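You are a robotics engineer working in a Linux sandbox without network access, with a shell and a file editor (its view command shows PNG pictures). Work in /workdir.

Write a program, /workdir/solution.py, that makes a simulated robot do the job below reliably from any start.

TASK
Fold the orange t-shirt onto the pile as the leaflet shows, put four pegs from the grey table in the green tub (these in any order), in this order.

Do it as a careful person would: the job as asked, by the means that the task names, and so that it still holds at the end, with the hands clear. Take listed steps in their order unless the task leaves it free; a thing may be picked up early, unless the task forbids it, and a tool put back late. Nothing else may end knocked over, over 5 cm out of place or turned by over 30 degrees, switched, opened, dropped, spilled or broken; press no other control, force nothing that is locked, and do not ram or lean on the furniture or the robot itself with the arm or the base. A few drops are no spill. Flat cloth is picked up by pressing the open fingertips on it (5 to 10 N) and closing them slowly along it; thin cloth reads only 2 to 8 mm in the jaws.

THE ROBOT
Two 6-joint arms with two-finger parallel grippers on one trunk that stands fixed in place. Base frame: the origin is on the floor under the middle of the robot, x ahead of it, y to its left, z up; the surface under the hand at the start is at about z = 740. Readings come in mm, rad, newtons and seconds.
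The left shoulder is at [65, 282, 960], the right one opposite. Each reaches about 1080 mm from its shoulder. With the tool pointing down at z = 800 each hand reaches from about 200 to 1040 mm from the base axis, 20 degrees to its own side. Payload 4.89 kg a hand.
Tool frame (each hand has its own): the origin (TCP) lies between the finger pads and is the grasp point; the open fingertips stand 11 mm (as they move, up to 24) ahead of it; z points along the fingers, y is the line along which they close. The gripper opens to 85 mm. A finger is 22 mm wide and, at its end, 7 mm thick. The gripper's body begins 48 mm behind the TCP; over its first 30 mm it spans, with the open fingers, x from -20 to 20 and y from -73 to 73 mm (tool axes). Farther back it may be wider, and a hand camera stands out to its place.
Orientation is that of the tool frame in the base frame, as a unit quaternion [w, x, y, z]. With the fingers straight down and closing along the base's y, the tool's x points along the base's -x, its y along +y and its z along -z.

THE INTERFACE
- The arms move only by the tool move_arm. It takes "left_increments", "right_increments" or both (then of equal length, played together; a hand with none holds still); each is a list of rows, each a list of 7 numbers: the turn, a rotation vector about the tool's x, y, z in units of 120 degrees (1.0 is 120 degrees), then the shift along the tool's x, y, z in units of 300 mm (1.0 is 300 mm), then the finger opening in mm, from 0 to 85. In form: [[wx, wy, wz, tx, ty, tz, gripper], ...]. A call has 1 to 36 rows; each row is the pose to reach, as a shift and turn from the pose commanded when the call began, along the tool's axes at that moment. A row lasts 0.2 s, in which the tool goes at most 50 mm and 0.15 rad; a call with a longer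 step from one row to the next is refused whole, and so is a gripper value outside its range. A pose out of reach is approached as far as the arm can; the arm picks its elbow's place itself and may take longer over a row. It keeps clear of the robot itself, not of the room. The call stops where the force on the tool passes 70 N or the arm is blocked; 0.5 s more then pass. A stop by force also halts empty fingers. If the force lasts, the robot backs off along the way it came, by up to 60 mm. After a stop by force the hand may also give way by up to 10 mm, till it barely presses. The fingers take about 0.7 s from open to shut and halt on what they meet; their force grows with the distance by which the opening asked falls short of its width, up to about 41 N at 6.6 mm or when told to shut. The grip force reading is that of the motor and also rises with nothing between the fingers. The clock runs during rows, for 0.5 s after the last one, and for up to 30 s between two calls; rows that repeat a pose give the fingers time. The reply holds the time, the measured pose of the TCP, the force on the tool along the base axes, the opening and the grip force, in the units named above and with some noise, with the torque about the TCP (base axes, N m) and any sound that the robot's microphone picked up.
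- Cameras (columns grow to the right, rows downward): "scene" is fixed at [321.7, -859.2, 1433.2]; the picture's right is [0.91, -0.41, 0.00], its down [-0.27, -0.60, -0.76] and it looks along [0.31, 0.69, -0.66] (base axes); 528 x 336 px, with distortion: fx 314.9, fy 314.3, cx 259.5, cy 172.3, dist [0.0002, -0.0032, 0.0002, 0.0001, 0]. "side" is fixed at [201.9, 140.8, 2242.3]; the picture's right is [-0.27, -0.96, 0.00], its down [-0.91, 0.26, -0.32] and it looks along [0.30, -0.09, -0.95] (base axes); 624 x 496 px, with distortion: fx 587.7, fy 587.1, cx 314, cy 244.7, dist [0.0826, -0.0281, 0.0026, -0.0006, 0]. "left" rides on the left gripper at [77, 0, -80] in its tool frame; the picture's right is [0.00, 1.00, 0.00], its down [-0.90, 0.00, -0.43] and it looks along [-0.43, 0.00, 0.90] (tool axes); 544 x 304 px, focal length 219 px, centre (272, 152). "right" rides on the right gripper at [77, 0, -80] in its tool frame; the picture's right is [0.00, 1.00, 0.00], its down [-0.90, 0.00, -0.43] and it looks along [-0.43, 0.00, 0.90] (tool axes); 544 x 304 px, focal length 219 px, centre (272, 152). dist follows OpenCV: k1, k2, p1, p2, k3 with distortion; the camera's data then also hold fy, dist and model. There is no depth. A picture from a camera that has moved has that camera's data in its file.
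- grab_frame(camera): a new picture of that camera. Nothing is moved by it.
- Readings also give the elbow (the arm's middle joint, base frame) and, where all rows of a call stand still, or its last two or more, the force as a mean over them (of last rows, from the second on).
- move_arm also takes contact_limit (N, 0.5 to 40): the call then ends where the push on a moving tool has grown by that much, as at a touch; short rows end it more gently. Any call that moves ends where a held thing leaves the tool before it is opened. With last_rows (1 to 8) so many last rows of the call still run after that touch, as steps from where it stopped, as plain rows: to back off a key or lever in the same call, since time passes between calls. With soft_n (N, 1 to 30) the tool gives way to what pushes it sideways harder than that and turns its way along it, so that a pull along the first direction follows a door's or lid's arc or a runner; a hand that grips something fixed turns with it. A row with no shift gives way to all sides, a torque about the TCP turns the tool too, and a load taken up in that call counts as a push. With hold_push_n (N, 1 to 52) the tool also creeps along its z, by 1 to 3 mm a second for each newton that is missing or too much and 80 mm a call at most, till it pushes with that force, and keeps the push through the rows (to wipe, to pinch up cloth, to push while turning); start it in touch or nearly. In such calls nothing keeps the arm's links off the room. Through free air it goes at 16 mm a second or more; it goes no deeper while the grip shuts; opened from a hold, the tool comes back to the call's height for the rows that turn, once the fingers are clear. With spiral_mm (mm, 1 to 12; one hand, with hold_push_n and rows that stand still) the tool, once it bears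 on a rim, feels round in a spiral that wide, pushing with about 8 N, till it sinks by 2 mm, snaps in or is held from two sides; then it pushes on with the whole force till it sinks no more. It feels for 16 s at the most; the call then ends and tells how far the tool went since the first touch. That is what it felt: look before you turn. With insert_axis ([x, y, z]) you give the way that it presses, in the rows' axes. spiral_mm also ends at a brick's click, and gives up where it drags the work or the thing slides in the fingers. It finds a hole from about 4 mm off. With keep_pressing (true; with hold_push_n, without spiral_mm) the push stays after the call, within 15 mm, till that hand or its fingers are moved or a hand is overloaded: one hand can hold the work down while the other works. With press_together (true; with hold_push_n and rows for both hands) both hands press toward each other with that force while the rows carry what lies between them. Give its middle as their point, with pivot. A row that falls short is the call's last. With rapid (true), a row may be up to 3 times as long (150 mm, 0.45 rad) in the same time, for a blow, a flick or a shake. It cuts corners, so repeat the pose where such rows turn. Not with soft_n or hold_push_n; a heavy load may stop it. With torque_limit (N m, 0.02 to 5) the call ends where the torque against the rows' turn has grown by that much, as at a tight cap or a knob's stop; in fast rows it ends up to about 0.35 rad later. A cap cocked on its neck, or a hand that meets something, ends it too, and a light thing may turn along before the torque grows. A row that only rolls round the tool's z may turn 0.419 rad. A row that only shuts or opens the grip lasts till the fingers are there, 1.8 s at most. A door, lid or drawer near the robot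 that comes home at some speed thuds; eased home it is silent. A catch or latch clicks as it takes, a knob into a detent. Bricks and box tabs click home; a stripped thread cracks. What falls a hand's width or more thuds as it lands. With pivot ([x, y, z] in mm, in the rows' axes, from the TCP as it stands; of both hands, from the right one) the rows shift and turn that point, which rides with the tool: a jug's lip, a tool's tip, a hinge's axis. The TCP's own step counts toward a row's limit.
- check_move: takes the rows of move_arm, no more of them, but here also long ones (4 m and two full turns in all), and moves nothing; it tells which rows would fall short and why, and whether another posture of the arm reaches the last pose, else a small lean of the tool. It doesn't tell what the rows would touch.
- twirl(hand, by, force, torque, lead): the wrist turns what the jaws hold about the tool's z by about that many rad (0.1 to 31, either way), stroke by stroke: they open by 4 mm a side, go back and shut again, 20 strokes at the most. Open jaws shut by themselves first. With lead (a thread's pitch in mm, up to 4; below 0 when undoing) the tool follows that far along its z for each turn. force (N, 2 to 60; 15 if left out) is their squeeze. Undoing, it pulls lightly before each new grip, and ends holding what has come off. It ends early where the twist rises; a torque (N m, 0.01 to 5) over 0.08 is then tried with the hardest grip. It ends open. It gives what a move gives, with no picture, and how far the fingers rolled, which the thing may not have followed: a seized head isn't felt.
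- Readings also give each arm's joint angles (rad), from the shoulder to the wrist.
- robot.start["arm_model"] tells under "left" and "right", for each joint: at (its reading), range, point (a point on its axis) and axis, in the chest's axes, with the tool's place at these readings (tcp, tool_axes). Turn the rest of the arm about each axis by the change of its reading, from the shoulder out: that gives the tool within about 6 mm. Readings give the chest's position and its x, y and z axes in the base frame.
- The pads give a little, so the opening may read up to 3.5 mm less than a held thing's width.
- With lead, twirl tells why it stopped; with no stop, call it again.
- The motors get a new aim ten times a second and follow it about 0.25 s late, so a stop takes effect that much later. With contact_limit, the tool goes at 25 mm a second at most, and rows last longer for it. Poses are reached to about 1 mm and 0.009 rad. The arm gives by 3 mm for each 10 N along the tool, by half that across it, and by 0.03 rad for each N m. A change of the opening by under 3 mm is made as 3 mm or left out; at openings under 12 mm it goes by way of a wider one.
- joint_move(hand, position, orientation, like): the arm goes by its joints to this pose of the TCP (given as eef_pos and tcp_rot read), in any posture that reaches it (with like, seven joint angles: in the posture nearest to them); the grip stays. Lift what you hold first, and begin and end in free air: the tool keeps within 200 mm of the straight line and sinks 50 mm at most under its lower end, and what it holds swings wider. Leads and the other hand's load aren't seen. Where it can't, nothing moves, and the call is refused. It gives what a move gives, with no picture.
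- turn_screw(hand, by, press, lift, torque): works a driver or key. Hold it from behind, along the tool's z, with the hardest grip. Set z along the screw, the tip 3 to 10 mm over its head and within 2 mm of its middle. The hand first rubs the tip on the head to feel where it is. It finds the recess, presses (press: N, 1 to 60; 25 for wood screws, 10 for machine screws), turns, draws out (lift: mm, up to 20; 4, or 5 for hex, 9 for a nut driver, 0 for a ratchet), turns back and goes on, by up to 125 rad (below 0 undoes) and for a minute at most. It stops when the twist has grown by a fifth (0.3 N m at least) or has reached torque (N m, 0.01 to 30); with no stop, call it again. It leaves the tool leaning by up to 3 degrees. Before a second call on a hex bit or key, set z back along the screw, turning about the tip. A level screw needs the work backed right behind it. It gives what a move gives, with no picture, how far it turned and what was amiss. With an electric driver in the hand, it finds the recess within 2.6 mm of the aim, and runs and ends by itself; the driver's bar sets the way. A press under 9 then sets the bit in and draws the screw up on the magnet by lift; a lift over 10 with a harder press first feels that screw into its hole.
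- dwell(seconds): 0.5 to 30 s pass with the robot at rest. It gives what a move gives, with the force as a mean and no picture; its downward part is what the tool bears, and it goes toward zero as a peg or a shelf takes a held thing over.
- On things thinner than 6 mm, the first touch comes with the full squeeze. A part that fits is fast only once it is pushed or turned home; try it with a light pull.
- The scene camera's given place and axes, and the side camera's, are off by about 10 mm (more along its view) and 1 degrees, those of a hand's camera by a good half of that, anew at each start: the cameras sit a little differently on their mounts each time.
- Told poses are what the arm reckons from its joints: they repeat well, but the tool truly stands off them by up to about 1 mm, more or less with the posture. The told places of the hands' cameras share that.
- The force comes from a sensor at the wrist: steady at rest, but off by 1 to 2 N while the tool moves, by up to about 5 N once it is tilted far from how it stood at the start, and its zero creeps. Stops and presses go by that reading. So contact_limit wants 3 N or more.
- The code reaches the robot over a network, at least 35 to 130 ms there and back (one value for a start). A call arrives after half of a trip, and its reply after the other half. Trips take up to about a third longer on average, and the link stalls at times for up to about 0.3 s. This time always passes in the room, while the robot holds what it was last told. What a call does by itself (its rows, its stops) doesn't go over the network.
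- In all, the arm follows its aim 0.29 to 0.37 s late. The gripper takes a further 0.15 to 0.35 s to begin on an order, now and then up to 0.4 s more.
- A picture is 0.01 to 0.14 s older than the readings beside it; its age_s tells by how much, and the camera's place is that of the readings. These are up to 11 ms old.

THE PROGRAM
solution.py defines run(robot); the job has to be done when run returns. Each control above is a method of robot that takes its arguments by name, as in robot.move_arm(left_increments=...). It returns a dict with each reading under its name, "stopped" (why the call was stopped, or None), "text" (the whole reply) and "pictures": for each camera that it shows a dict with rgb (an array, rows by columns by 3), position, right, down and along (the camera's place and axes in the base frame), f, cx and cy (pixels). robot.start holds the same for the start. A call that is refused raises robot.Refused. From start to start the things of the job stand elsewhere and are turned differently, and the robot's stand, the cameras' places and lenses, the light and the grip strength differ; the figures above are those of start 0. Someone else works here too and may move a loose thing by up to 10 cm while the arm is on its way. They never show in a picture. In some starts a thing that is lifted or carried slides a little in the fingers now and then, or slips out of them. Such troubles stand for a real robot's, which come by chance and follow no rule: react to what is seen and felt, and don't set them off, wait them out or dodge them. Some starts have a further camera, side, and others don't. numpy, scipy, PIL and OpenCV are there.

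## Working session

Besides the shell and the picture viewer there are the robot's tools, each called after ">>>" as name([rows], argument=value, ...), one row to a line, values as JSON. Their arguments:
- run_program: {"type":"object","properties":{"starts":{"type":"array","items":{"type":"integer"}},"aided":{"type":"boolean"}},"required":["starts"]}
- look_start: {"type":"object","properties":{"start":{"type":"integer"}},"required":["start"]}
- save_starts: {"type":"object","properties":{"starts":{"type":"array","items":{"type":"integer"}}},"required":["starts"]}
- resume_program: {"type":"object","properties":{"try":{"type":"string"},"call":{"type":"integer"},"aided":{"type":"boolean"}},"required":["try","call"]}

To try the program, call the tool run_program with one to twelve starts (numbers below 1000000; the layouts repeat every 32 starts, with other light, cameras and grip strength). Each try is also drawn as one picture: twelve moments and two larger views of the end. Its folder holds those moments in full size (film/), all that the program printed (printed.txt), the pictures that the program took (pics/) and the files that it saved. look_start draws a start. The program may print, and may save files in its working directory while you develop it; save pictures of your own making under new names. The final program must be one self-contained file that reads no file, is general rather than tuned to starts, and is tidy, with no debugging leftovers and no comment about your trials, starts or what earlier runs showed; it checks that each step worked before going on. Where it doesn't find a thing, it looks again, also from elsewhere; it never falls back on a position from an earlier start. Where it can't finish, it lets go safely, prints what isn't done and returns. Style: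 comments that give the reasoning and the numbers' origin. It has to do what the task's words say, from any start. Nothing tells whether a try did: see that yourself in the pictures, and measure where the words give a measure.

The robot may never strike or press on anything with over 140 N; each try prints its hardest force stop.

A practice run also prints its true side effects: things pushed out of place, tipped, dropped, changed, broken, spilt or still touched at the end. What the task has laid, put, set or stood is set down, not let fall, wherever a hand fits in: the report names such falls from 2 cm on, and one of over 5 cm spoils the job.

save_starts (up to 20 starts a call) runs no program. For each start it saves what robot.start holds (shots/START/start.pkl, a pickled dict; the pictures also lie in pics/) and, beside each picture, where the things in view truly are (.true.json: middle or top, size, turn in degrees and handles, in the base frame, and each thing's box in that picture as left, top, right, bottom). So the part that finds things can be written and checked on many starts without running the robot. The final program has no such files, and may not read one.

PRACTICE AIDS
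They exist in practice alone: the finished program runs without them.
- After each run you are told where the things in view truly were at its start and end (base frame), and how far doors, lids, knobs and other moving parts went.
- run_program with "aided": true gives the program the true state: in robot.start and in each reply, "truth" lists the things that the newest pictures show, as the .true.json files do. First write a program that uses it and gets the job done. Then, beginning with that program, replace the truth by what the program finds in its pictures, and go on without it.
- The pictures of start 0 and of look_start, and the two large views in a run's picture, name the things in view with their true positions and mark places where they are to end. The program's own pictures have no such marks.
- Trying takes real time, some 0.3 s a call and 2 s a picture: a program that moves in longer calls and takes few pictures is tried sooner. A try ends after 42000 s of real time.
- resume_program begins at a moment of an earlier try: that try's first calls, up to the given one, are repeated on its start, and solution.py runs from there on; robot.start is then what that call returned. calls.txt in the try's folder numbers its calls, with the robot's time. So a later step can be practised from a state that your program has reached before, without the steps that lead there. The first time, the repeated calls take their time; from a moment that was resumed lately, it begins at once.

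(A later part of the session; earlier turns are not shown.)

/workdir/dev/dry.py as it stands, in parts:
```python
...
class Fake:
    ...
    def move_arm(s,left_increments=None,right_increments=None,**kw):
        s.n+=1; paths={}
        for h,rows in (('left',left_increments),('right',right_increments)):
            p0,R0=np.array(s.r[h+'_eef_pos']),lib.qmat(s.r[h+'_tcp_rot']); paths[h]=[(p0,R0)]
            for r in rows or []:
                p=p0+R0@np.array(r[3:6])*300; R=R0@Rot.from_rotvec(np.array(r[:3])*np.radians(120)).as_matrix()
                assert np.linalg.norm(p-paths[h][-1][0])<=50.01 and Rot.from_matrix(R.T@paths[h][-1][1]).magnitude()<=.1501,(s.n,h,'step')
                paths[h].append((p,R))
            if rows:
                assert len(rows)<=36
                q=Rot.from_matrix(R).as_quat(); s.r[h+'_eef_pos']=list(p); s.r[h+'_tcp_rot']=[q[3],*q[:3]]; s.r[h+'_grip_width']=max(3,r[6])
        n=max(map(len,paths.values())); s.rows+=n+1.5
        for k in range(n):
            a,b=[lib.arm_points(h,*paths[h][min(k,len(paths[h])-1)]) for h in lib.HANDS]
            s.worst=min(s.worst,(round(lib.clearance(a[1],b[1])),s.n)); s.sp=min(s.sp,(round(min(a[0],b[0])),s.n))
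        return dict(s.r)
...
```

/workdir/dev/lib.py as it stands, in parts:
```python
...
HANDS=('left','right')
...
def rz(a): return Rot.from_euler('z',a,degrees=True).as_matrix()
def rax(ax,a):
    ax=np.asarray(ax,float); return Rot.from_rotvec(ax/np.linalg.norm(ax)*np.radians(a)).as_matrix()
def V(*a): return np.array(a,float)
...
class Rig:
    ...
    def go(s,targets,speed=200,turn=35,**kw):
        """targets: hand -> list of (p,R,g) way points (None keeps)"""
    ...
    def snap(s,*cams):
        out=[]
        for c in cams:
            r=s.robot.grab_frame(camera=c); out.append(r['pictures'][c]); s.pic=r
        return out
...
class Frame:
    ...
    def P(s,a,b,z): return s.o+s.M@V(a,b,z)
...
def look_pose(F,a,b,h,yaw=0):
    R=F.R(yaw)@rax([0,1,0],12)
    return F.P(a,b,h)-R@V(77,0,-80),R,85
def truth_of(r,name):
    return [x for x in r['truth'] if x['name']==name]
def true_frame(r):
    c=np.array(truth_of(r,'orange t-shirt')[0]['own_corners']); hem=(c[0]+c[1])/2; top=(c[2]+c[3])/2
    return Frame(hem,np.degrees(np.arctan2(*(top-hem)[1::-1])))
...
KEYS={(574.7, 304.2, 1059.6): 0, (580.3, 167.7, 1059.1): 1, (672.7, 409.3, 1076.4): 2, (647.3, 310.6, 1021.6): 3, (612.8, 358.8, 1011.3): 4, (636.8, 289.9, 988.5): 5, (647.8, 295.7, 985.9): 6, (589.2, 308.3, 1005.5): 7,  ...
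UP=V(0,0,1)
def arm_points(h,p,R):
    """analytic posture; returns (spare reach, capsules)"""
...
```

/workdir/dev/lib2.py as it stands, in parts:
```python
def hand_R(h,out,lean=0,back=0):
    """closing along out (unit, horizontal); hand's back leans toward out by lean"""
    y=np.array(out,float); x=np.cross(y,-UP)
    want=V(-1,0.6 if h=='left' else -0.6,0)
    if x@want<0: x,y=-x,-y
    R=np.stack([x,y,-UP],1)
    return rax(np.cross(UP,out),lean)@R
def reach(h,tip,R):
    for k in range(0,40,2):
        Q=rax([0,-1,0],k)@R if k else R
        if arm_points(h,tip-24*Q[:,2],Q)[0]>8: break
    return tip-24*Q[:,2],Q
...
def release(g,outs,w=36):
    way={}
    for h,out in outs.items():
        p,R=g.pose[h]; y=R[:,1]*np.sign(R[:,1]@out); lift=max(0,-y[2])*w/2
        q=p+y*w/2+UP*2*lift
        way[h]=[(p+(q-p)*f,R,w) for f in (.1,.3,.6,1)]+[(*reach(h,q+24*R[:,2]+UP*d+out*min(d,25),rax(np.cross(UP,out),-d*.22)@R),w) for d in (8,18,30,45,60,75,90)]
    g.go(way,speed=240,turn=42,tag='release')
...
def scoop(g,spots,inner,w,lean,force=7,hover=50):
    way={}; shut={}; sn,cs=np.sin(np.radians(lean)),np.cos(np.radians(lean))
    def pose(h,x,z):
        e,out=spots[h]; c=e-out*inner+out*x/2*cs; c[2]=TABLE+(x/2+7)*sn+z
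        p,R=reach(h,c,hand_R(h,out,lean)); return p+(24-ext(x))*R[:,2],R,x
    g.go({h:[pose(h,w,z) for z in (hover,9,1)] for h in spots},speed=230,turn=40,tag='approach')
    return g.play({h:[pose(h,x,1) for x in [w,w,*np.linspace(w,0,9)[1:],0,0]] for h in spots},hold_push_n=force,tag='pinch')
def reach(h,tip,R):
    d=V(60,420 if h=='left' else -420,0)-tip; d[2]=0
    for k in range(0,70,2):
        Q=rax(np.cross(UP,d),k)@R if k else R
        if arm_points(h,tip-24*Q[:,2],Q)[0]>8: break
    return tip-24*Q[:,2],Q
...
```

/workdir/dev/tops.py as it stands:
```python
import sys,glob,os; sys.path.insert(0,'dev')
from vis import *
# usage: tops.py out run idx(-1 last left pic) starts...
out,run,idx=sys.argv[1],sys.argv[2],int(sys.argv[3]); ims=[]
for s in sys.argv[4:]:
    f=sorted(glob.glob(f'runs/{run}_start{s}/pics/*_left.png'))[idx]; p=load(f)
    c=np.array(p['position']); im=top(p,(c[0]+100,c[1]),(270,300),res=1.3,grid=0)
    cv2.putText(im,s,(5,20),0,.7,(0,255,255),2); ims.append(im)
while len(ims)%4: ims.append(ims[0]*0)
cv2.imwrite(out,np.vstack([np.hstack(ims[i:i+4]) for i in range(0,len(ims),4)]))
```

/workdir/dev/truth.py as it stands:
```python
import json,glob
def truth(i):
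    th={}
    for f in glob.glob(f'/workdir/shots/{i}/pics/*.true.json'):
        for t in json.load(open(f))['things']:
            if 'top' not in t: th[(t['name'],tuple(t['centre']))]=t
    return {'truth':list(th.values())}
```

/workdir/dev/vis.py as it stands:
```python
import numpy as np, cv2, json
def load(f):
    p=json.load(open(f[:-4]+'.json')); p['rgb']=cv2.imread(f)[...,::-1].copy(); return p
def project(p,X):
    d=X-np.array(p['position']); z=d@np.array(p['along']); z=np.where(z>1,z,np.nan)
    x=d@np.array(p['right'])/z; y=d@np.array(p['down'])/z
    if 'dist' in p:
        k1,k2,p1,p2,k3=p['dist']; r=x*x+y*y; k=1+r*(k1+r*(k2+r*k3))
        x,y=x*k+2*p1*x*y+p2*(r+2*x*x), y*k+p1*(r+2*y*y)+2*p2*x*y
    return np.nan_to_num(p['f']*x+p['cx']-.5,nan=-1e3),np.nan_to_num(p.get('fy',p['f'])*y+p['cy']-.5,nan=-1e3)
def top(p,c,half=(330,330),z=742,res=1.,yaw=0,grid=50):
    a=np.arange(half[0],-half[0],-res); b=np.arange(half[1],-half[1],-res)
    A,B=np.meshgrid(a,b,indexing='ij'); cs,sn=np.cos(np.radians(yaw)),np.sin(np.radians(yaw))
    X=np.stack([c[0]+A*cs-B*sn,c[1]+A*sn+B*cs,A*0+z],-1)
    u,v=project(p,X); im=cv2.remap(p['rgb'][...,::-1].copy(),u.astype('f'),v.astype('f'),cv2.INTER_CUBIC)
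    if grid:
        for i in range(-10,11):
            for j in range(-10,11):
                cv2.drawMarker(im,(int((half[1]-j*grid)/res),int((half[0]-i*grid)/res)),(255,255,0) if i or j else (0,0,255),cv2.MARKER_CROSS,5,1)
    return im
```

View /tmp/b.png

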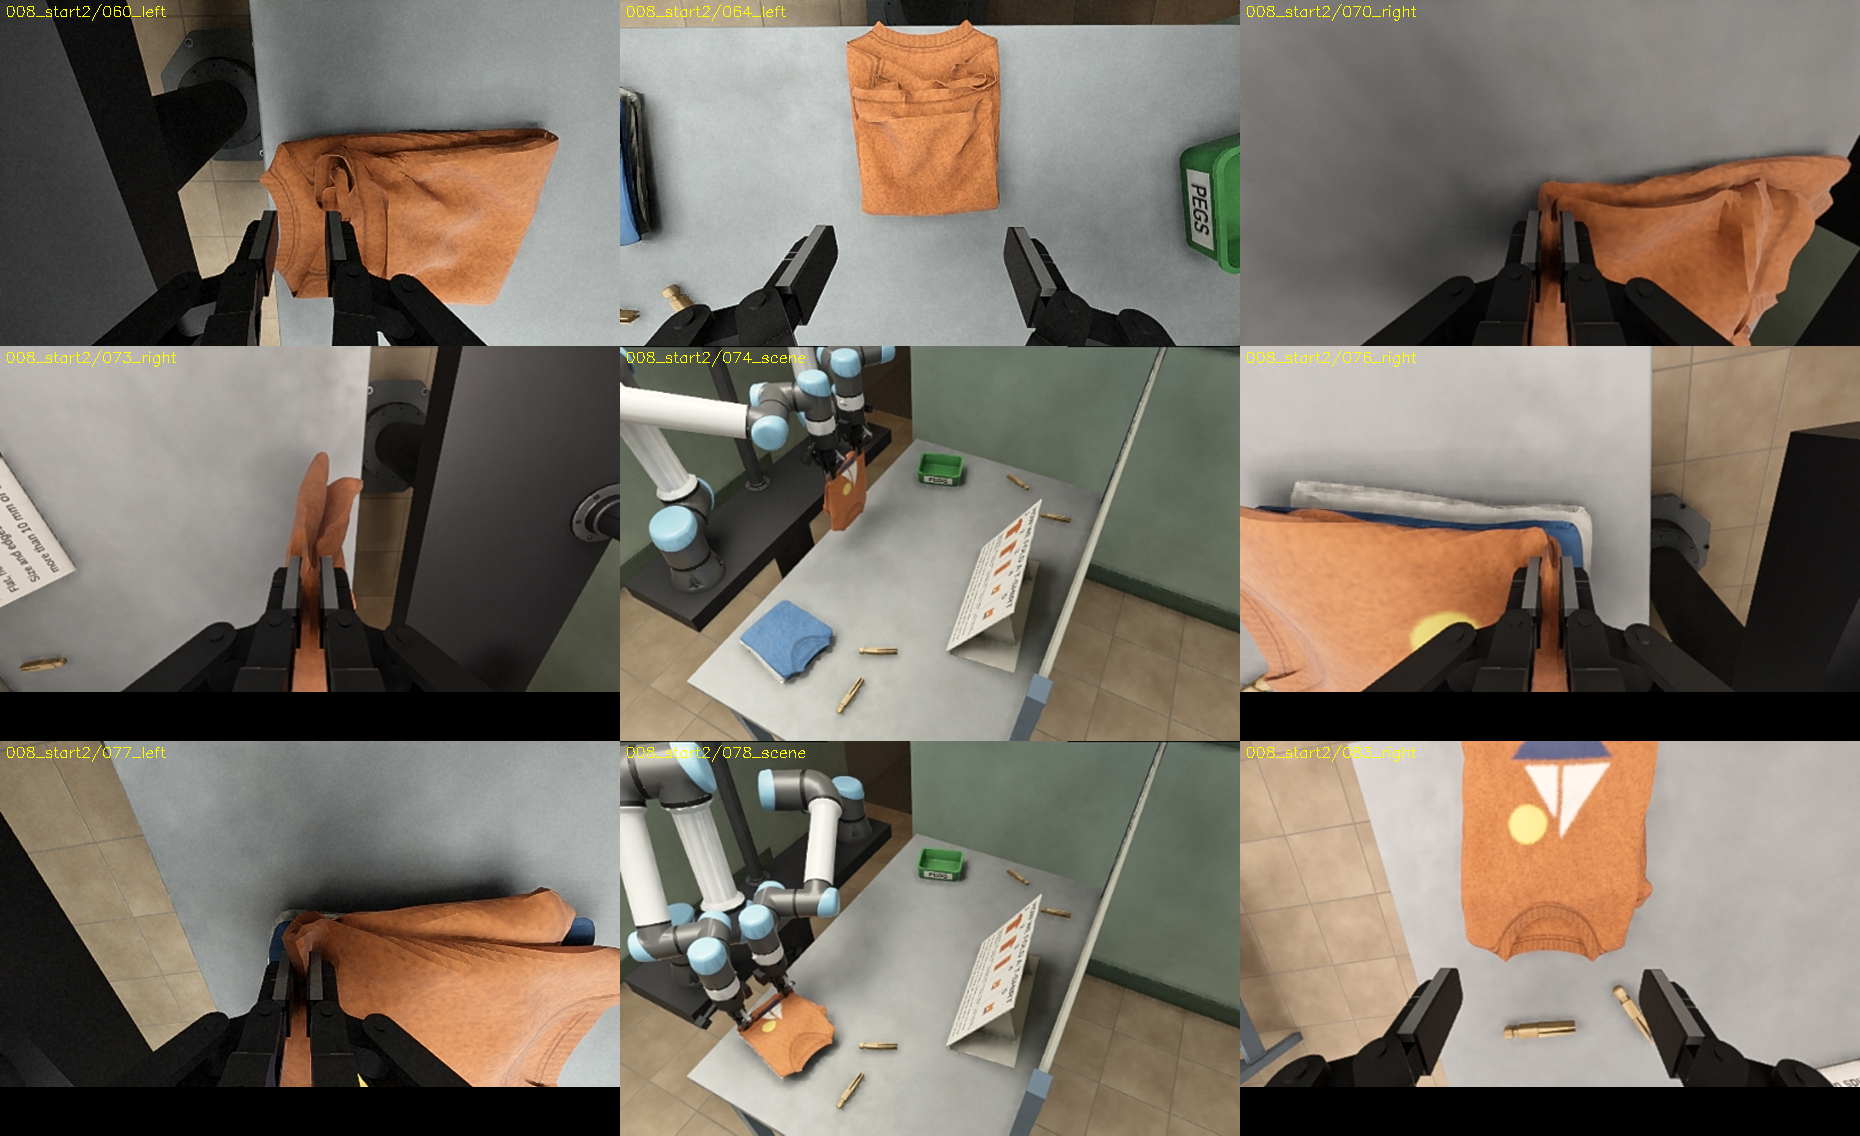

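```bash
cd /workdir; cat dev/e3.py | head -50; ls runs/005_start2/pics/*.png; sed -i 's/res=1.3/res=1.7/' dev/tops.py;  python3 dev/tops.py /tmp/a.png 005 -1 1 2 3 6 8 13 17 19 20 22 25 29
```

```text
VAR={1:(200,30,24,4,20,0,3),2:(330,20,17,4,20,0,2),3:(200,24,5,4,20,0,2),6:(330,30,9,4,20,0,2),8:(200,24,5,'v',30,0,2),13:(330,24,5,None,30,0,1),
17:(0,20,17,2,16,0,1),19:(200,30,9,2,16,0,1),25:(330,30,24,2,16,0,2),20:(200,20,17,3,20,18,2),29:(330,20,3,3,16,0,2),22:(100,24,5,3,40,0,2)}
def run(robot):
    g=Rig(robot); F=true_frame(robot.start); P=F.P
    k=KEYS[tuple(robot.start['left_eef_pos'])]; over,w,a,wipe,op,tilt,rows=VAR[k]; print(k,VAR[k])
    yl=0 if wipe=='v' else -90
    if wipe=='v': tilt=18; wipe=4
    b=140
    def both(a,b,z,gr=None,t=0): return {'left':(P(a,b,z),F.R(yl,(t,0)),gr),'right':(P(a,-b,z),F.R(-yl,(t,0)),gr)}
    def seq(*L): return {h:[x[h] for x in L] for h in HANDS}
    pinch(g,{'left':(P(a,b,0),F.R(yl)),'right':(P(a,-b,0),F.R(-yl))},z=25,w=w,rows=rows)
    g.snap('left','right')
    H=465
    if over==0: L=[both(a,b,150),both(-20,b,H)]
    else: L=[both(over*.5,b,over*.55+20),both(over,b,max(330,over+40)),both(over,b,H),both(-20,b,H)]
    g.go(seq(*L),speed=240,tag='lift'); g.snap('side','scene')
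    e=420-a
    g.go(seq(both(200,b,230),both(e,b,24.5+(wipe or 4)+tilt*.1,t=tilt)),speed=240,tag='lay'); g.snap('left')
    z=24.5+(wipe or 4)+tilt*.1
    if wipe: g.go(seq(both(e,b,z,op,tilt),both(e+15,b,z,op,tilt),both(e+30,b,z,op,tilt),both(e+45,b,z,op,tilt),both(e+45,b,70,op,tilt)),tag='release')
    else: g.go(seq(both(e,b,z,op),both(e+10,b,70,op)),tag='release')
    g.snap('left','right')
    g.go({'left':look_pose(F,130,0,480),'right':(P(300,-350,300),None,85)},speed=240,turn=40,tag='look')
    g.snap('left')
    t=truth_of(g.pic,'orange t-shirt')[0]; print(t['top_z'],t['lies_open'])
runs/005_start2/pics/000_left.png
runs/005_start2/pics/000_right.png
runs/005_start2/pics/000_scene.png
runs/005_start2/pics/000_side.png
runs/005_start2/pics/004_left.png
runs/005_start2/pics/005_right.png
runs/005_start2/pics/007_side.png
runs/005_start2/pics/008_scene.png
runs/005_start2/pics/010_left.png
runs/005_start2/pics/013_left.png
runs/005_start2/pics/014_right.png
runs/005_start2/pics/016_left.png
```

View /tmp/a.png

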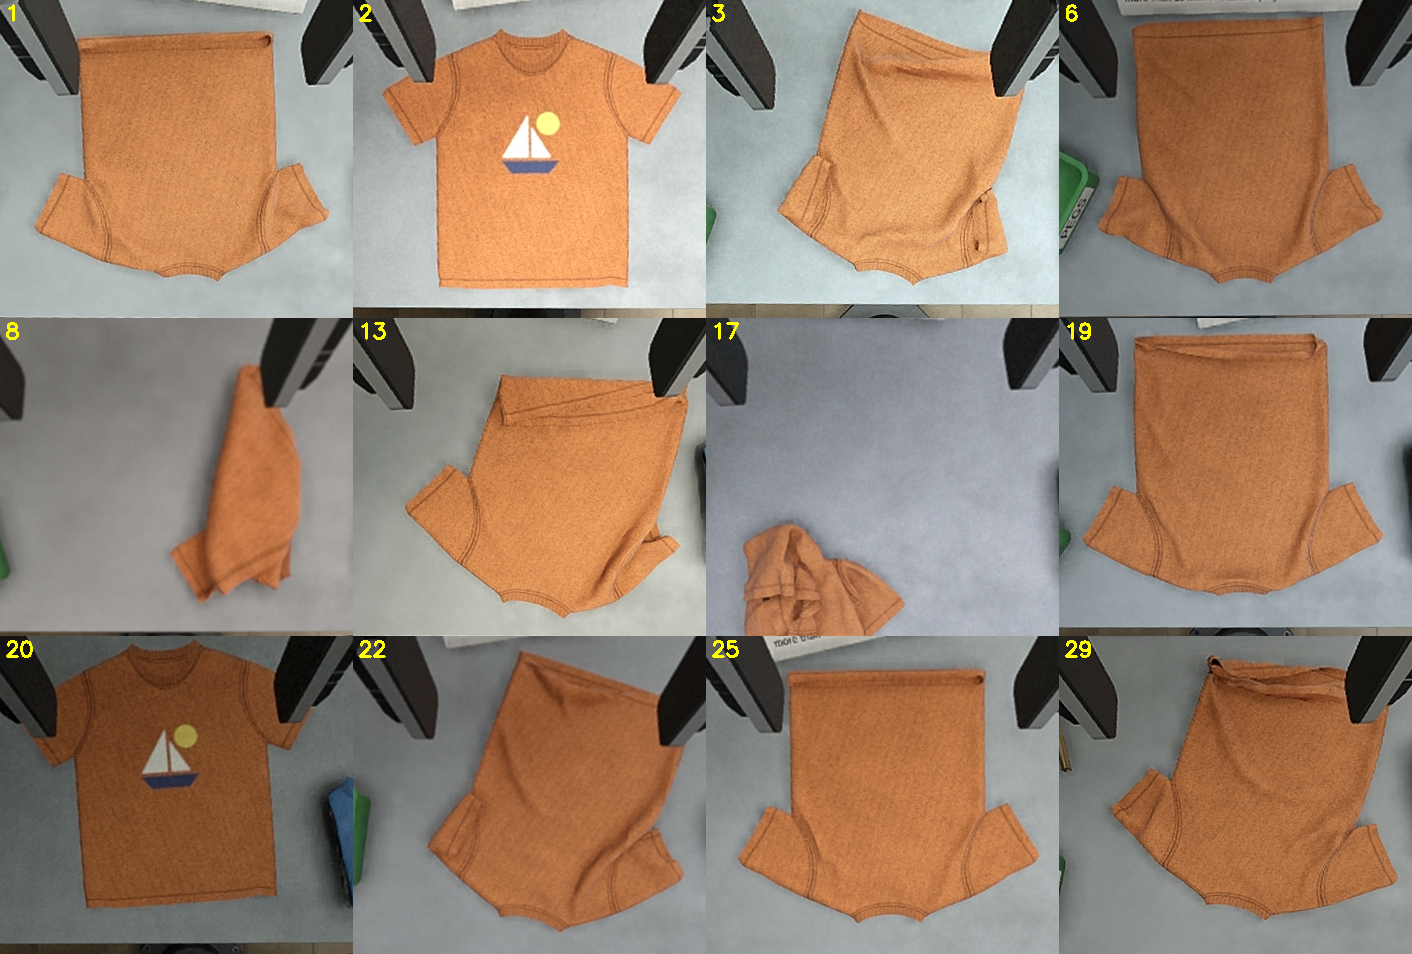

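```bash
cd /workdir; cat > /tmp/r.py <<'E'
import sys; sys.path.insert(0,'dev')
from lib import *
from truth import truth
half=[(0,166),(266,166),(252,202),(345,253),(410,135),(436,66),(448,53),(433,0)]
poly=np.array(half+[(a,-b) for a,b in half[::-1]],np.float32)
fl=poly.copy(); fl[:,0]=448-fl[:,0]
for i in range(32):
    T=truth(i); F=true_frame(T); out=[]
    for t in T['truth']:
        if t['name']=='orange t-shirt' or 'size' not in t: continue
        sx,sy=t['size'][:2]; g=np.array([(a*sx/2,b*sy/2,0) for a in np.linspace(-1,1,9) for b in np.linspace(-1,1,9)])@rz(t['yaw']).T+t['centre']
        l=(g-F.o)@F.M
        d0=-max(cv2.pointPolygonTest(poly,(float(a),float(b)),True) for a,b,_ in l); d1=-max(cv2.pointPolygonTest(fl,(float(a),float(b)),True) for a,b,_ in l)
        if min(d0,d1)<60 and not (t['name'].startswith('fold') and t['centre'][2]<760): out.append(f"{t['name'][:5]}({l[:,0].mean():.0f},{l[:,1].mean():.0f}) {d0:.0f}/{d1:.0f}")
    print(i,*sorted(set(out)))
print([t for t in truth(0)['truth'] if t['name'] in('peg','green tub')][:3])
E
python3 /tmp/r.py
```

```text
0 folde(130,-354) 48/10 peg(375,264) -13/44
1
2
3 green(136,382) 118/52
4 peg(432,-269) 36/51
5
6 green(180,315) 40/24 leafl(575,-38) 34/28
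7 folde(123,-376) 72/30 peg(459,241) 40/53
8 green(142,349) 98/17
9 folde(135,-355) 53/9 peg(302,-346) 50/126
10 folde(125,-380) 95/25 green(139,298) 41/-25
11 leafl(587,-79) 32/22
12 folde(144,-369) 60/25 peg(376,-297) 31/115
13 folde(175,-367) 41/24
14
15 folde(93,-331) 56/-7
16 folde(188,-393) 51/66
17 folde(139,-377) 69/30
18 green(141,391) 123/50 peg(423,267) 22/62
19 folde(180,-374) 45/33 green(142,370) 101/32
20 folde(138,-349) 40/7
21 folde(94,-395) 106/49 green(128,340) 74/9
22 green(157,349) 76/35
23 folde(138,-374) 66/27 green(172,300) 28/-10
24 green(200,343) 61/37
25 leafl(601,7) 49/23
26 green(446,376) 57/135 peg(173,259) 55/6
27 folde(104,-391) 92/42
28 folde(112,-373) 93/22 peg(336,-301) 41/109
29 folde(209,-398) 52/59 green(87,371) 123/46 peg(346,293) 32/108
30 folde(168,-387) 71/33 green(182,326) 41/21
31 folde(192,-412) 108/35
[{'name': 'peg', 'centre': [995.0, -328.0, 748.0], 'size': [107.0, 16.0, 16.0], 'yaw': 30.0, 'tilt': 0, 'foot_top_z': [740.0, 756.0], 'box': [10, 243, 53, 272]}, {'name': 'peg', 'centre': [914.0, 477.0, 748.0], 'size': [107.0, 16.0, 16.0], 'yaw': -174.0, 'tilt': 0, 'foot_top_z': [740.0, 756.0], 'box': [341, 217, 350, 254]}, {'name': 'peg', 'centre': [780.0, 233.0, 748.0], 'size': [107.0, 16.0, 16.0], 'yaw': -106.0, 'tilt': 0, 'foot_top_z': [740.0, 756.0], 'box': [217, 183, 266, 200]}]
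```

```bash
cd /workdir; cat > dev/e7.py <<'E'
VAR={1:'A',10:'A',25:'A', 3:'B',23:'B',19:'B', 6:'C',13:'C',24:'C', 8:'D',11:'D',15:'D'}
def run(robot):
    g=Rig(robot); F=true_frame(robot.start); P=F.P
    k=KEYS[tuple(robot.start['left_eef_pos'])]; mode=VAR[k]; print(k,mode); S={'left':1,'right':-1}
    for a,b,hh,yaw in ((130,200,480,0),(200,240,340,-90),(30,170,260,-45)):
        g.go({h:look_pose(F,a,S[h]*b,hh,S[h]*yaw) for h in HANDS},speed=240,turn=42); g.snap(*HANDS)
    b=140 if mode=='B' else 153; db={10:-25,23:-18,15:35,8:-20}.get(k,0)
    g.go({h:(*reach(h,P(12,S[h]*b,60),hand_R(h,-F.u,3)),32) for h in HANDS},speed=240,turn=42); g.snap(*HANDS)
    scoop(g,{h:(P(0,S[h]*b,0),-F.u) for h in HANDS},28,32,3)
    def at(h,a,z,t=0,db=0): return (*reach(h,P(a,S[h]*b+db,z),hand_R(h,F.u,t)),0)
    H=475; e=420-28+10
    if mode in 'ABD': g.go({h:[at(h,165,200),at(h,330,370),at(h,330,H)] for h in HANDS},speed=240,tag='flip')
    if mode=='C': g.go({h:[at(h,20,60),at(h,-20,240),at(h,150,290),at(h,380,300),at(h,380,H)] for h in HANDS},speed=240,tag='flip')
    if mode=='D': g.go({h:[at(h,-20,H,0,db),at(h,200,230,0,db)] for h in HANDS},speed=640,turn=100,rapid=True,tag='flip')
    else: g.go({h:[at(h,-20,H,0,db)] for h in HANDS},speed=240,tag='flip'); g.snap('scene')
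    g.go({h:[at(h,200,230,0,db),at(h,e-40,35,15,db),at(h,e,6,20,db)] for h in HANDS},speed=240,tag='flip')
    release(g,{h:F.u for h in HANDS})
    g.go({h:look_pose(F,130,S[h]*200,480) for h in HANDS},speed=240,turn=42); g.snap(*HANDS)
    t=truth_of(g.pic,'orange t-shirt')[0]; print(t['top_z'],t['own_corners'],t['neck'])
    p=max(truth_of(g.pic,'folded t-shirt'),key=lambda t:t['centre'][2]); Q=Frame(p['centre'],p['yaw']+90)
    g.go({'right':look_pose(Q,-40,0,340)},speed=240,turn=42); g.snap('right')
E
sed -i 's/if tag.startswith("pinch") or r\["stopped"\] or "out of reach" in r\["text"\]: print(f"\[{tag}\] t={r\[.t.\]:.1f} real={time.time()-t:.1f}", \*\[f"{h\[0\]}:{np.round(r\[h+._eef_pos.\],1)} F{np.round(r\[h+._contact_force.\],1)} w/if tag.startswith("pinch") or r["stopped"] or "out of reach" in r["text"]: print(f"[{tag}]", *[f"{h[0]} w/' dev/lib.py; grep -n 'tag.startswith' dev/lib.py
cat dev/lib.py dev/lib2.py dev/e7.py > solution.py; python3 dev/dry.py 1 10 25 3 23 19 6 13 2>&1 | tail -12
```

```text
37:            if tag.startswith("pinch") or r["stopped"] or "out of reach" in r["text"]: print(f"[{tag}]", *[f"{h[0]} w{r[h+'_grip_width']} g{r[h+'_finger_force']}" for h in paths], r['stopped'] or '',flush=True)
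1 calls 12 time 27 clear (93, 3) spare (50, 7)
10 calls 12 time 27 clear (93, 3) spare (-7, 10)
25 calls 12 time 28 clear (93, 3) spare (56, 7)
3 calls 12 time 28 clear (93, 3) spare (-2, 10)
23 calls 12 time 27 clear (93, 3) spare (-4, 10)
19 calls 12 time 27 clear (93, 3) spare (18, 7)
6 calls 12 time 29 clear (93, 3) spare (87, 7)
13 calls 12 time 28 clear (93, 3) spare (9, 7)
```

```bash
cd /workdir; sed -i "s/VAR={.*/VAR={1:'A',10:'A',25:'A', 3:'B',23:'B',19:'B', 6:'C',13:'C',21:'C', 8:'D',11:'D',15:'D'}/" dev/e7.py; cat >> dev/lib2.py <<'E'
def reach(h,tip,R):
    d=V(60,420 if h=='left' else -420,0)-tip; d[2]=0
    for k in range(0,70,2):
        Q=rax(np.cross(UP,d),k)@R if k else R
        if arm_points(h,tip-24*Q[:,2],Q)[0]>20: break
    return tip-24*Q[:,2],Q
E
sed -i 's/rapid=True,tag/rapid=True,tag/' dev/e7.py; sed -i "s/<=50.01 and Rot.from_matrix(R.T@paths\[h\]\[-1\]\[1\]).magnitude()<=.1501/<=50.01*(3 if kw.get('rapid') else 1) and Rot.from_matrix(R.T@paths[h][-1][1]).magnitude()<=.1501*(3 if kw.get('rapid') else 1)/" dev/dry.py; cat dev/lib.py dev/lib2.py dev/e7.py > solution.py; python3 dev/dry.py 10 23 21 8 11 15 2>&1 | tail -12
```

```text
10 calls 12 time 27 clear (93, 3) spare (10, 10)
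23 calls 12 time 27 clear (93, 3) spare (6, 10)
21 calls 12 time 29 clear (93, 3) spare (5, 10)
8 calls 12 time 26 clear (93, 3) spare (30, 7)
11 calls 12 time 26 clear (93, 3) spare (31, 7)
15 calls 12 time 26 clear (93, 3) spare (3, 10)
```

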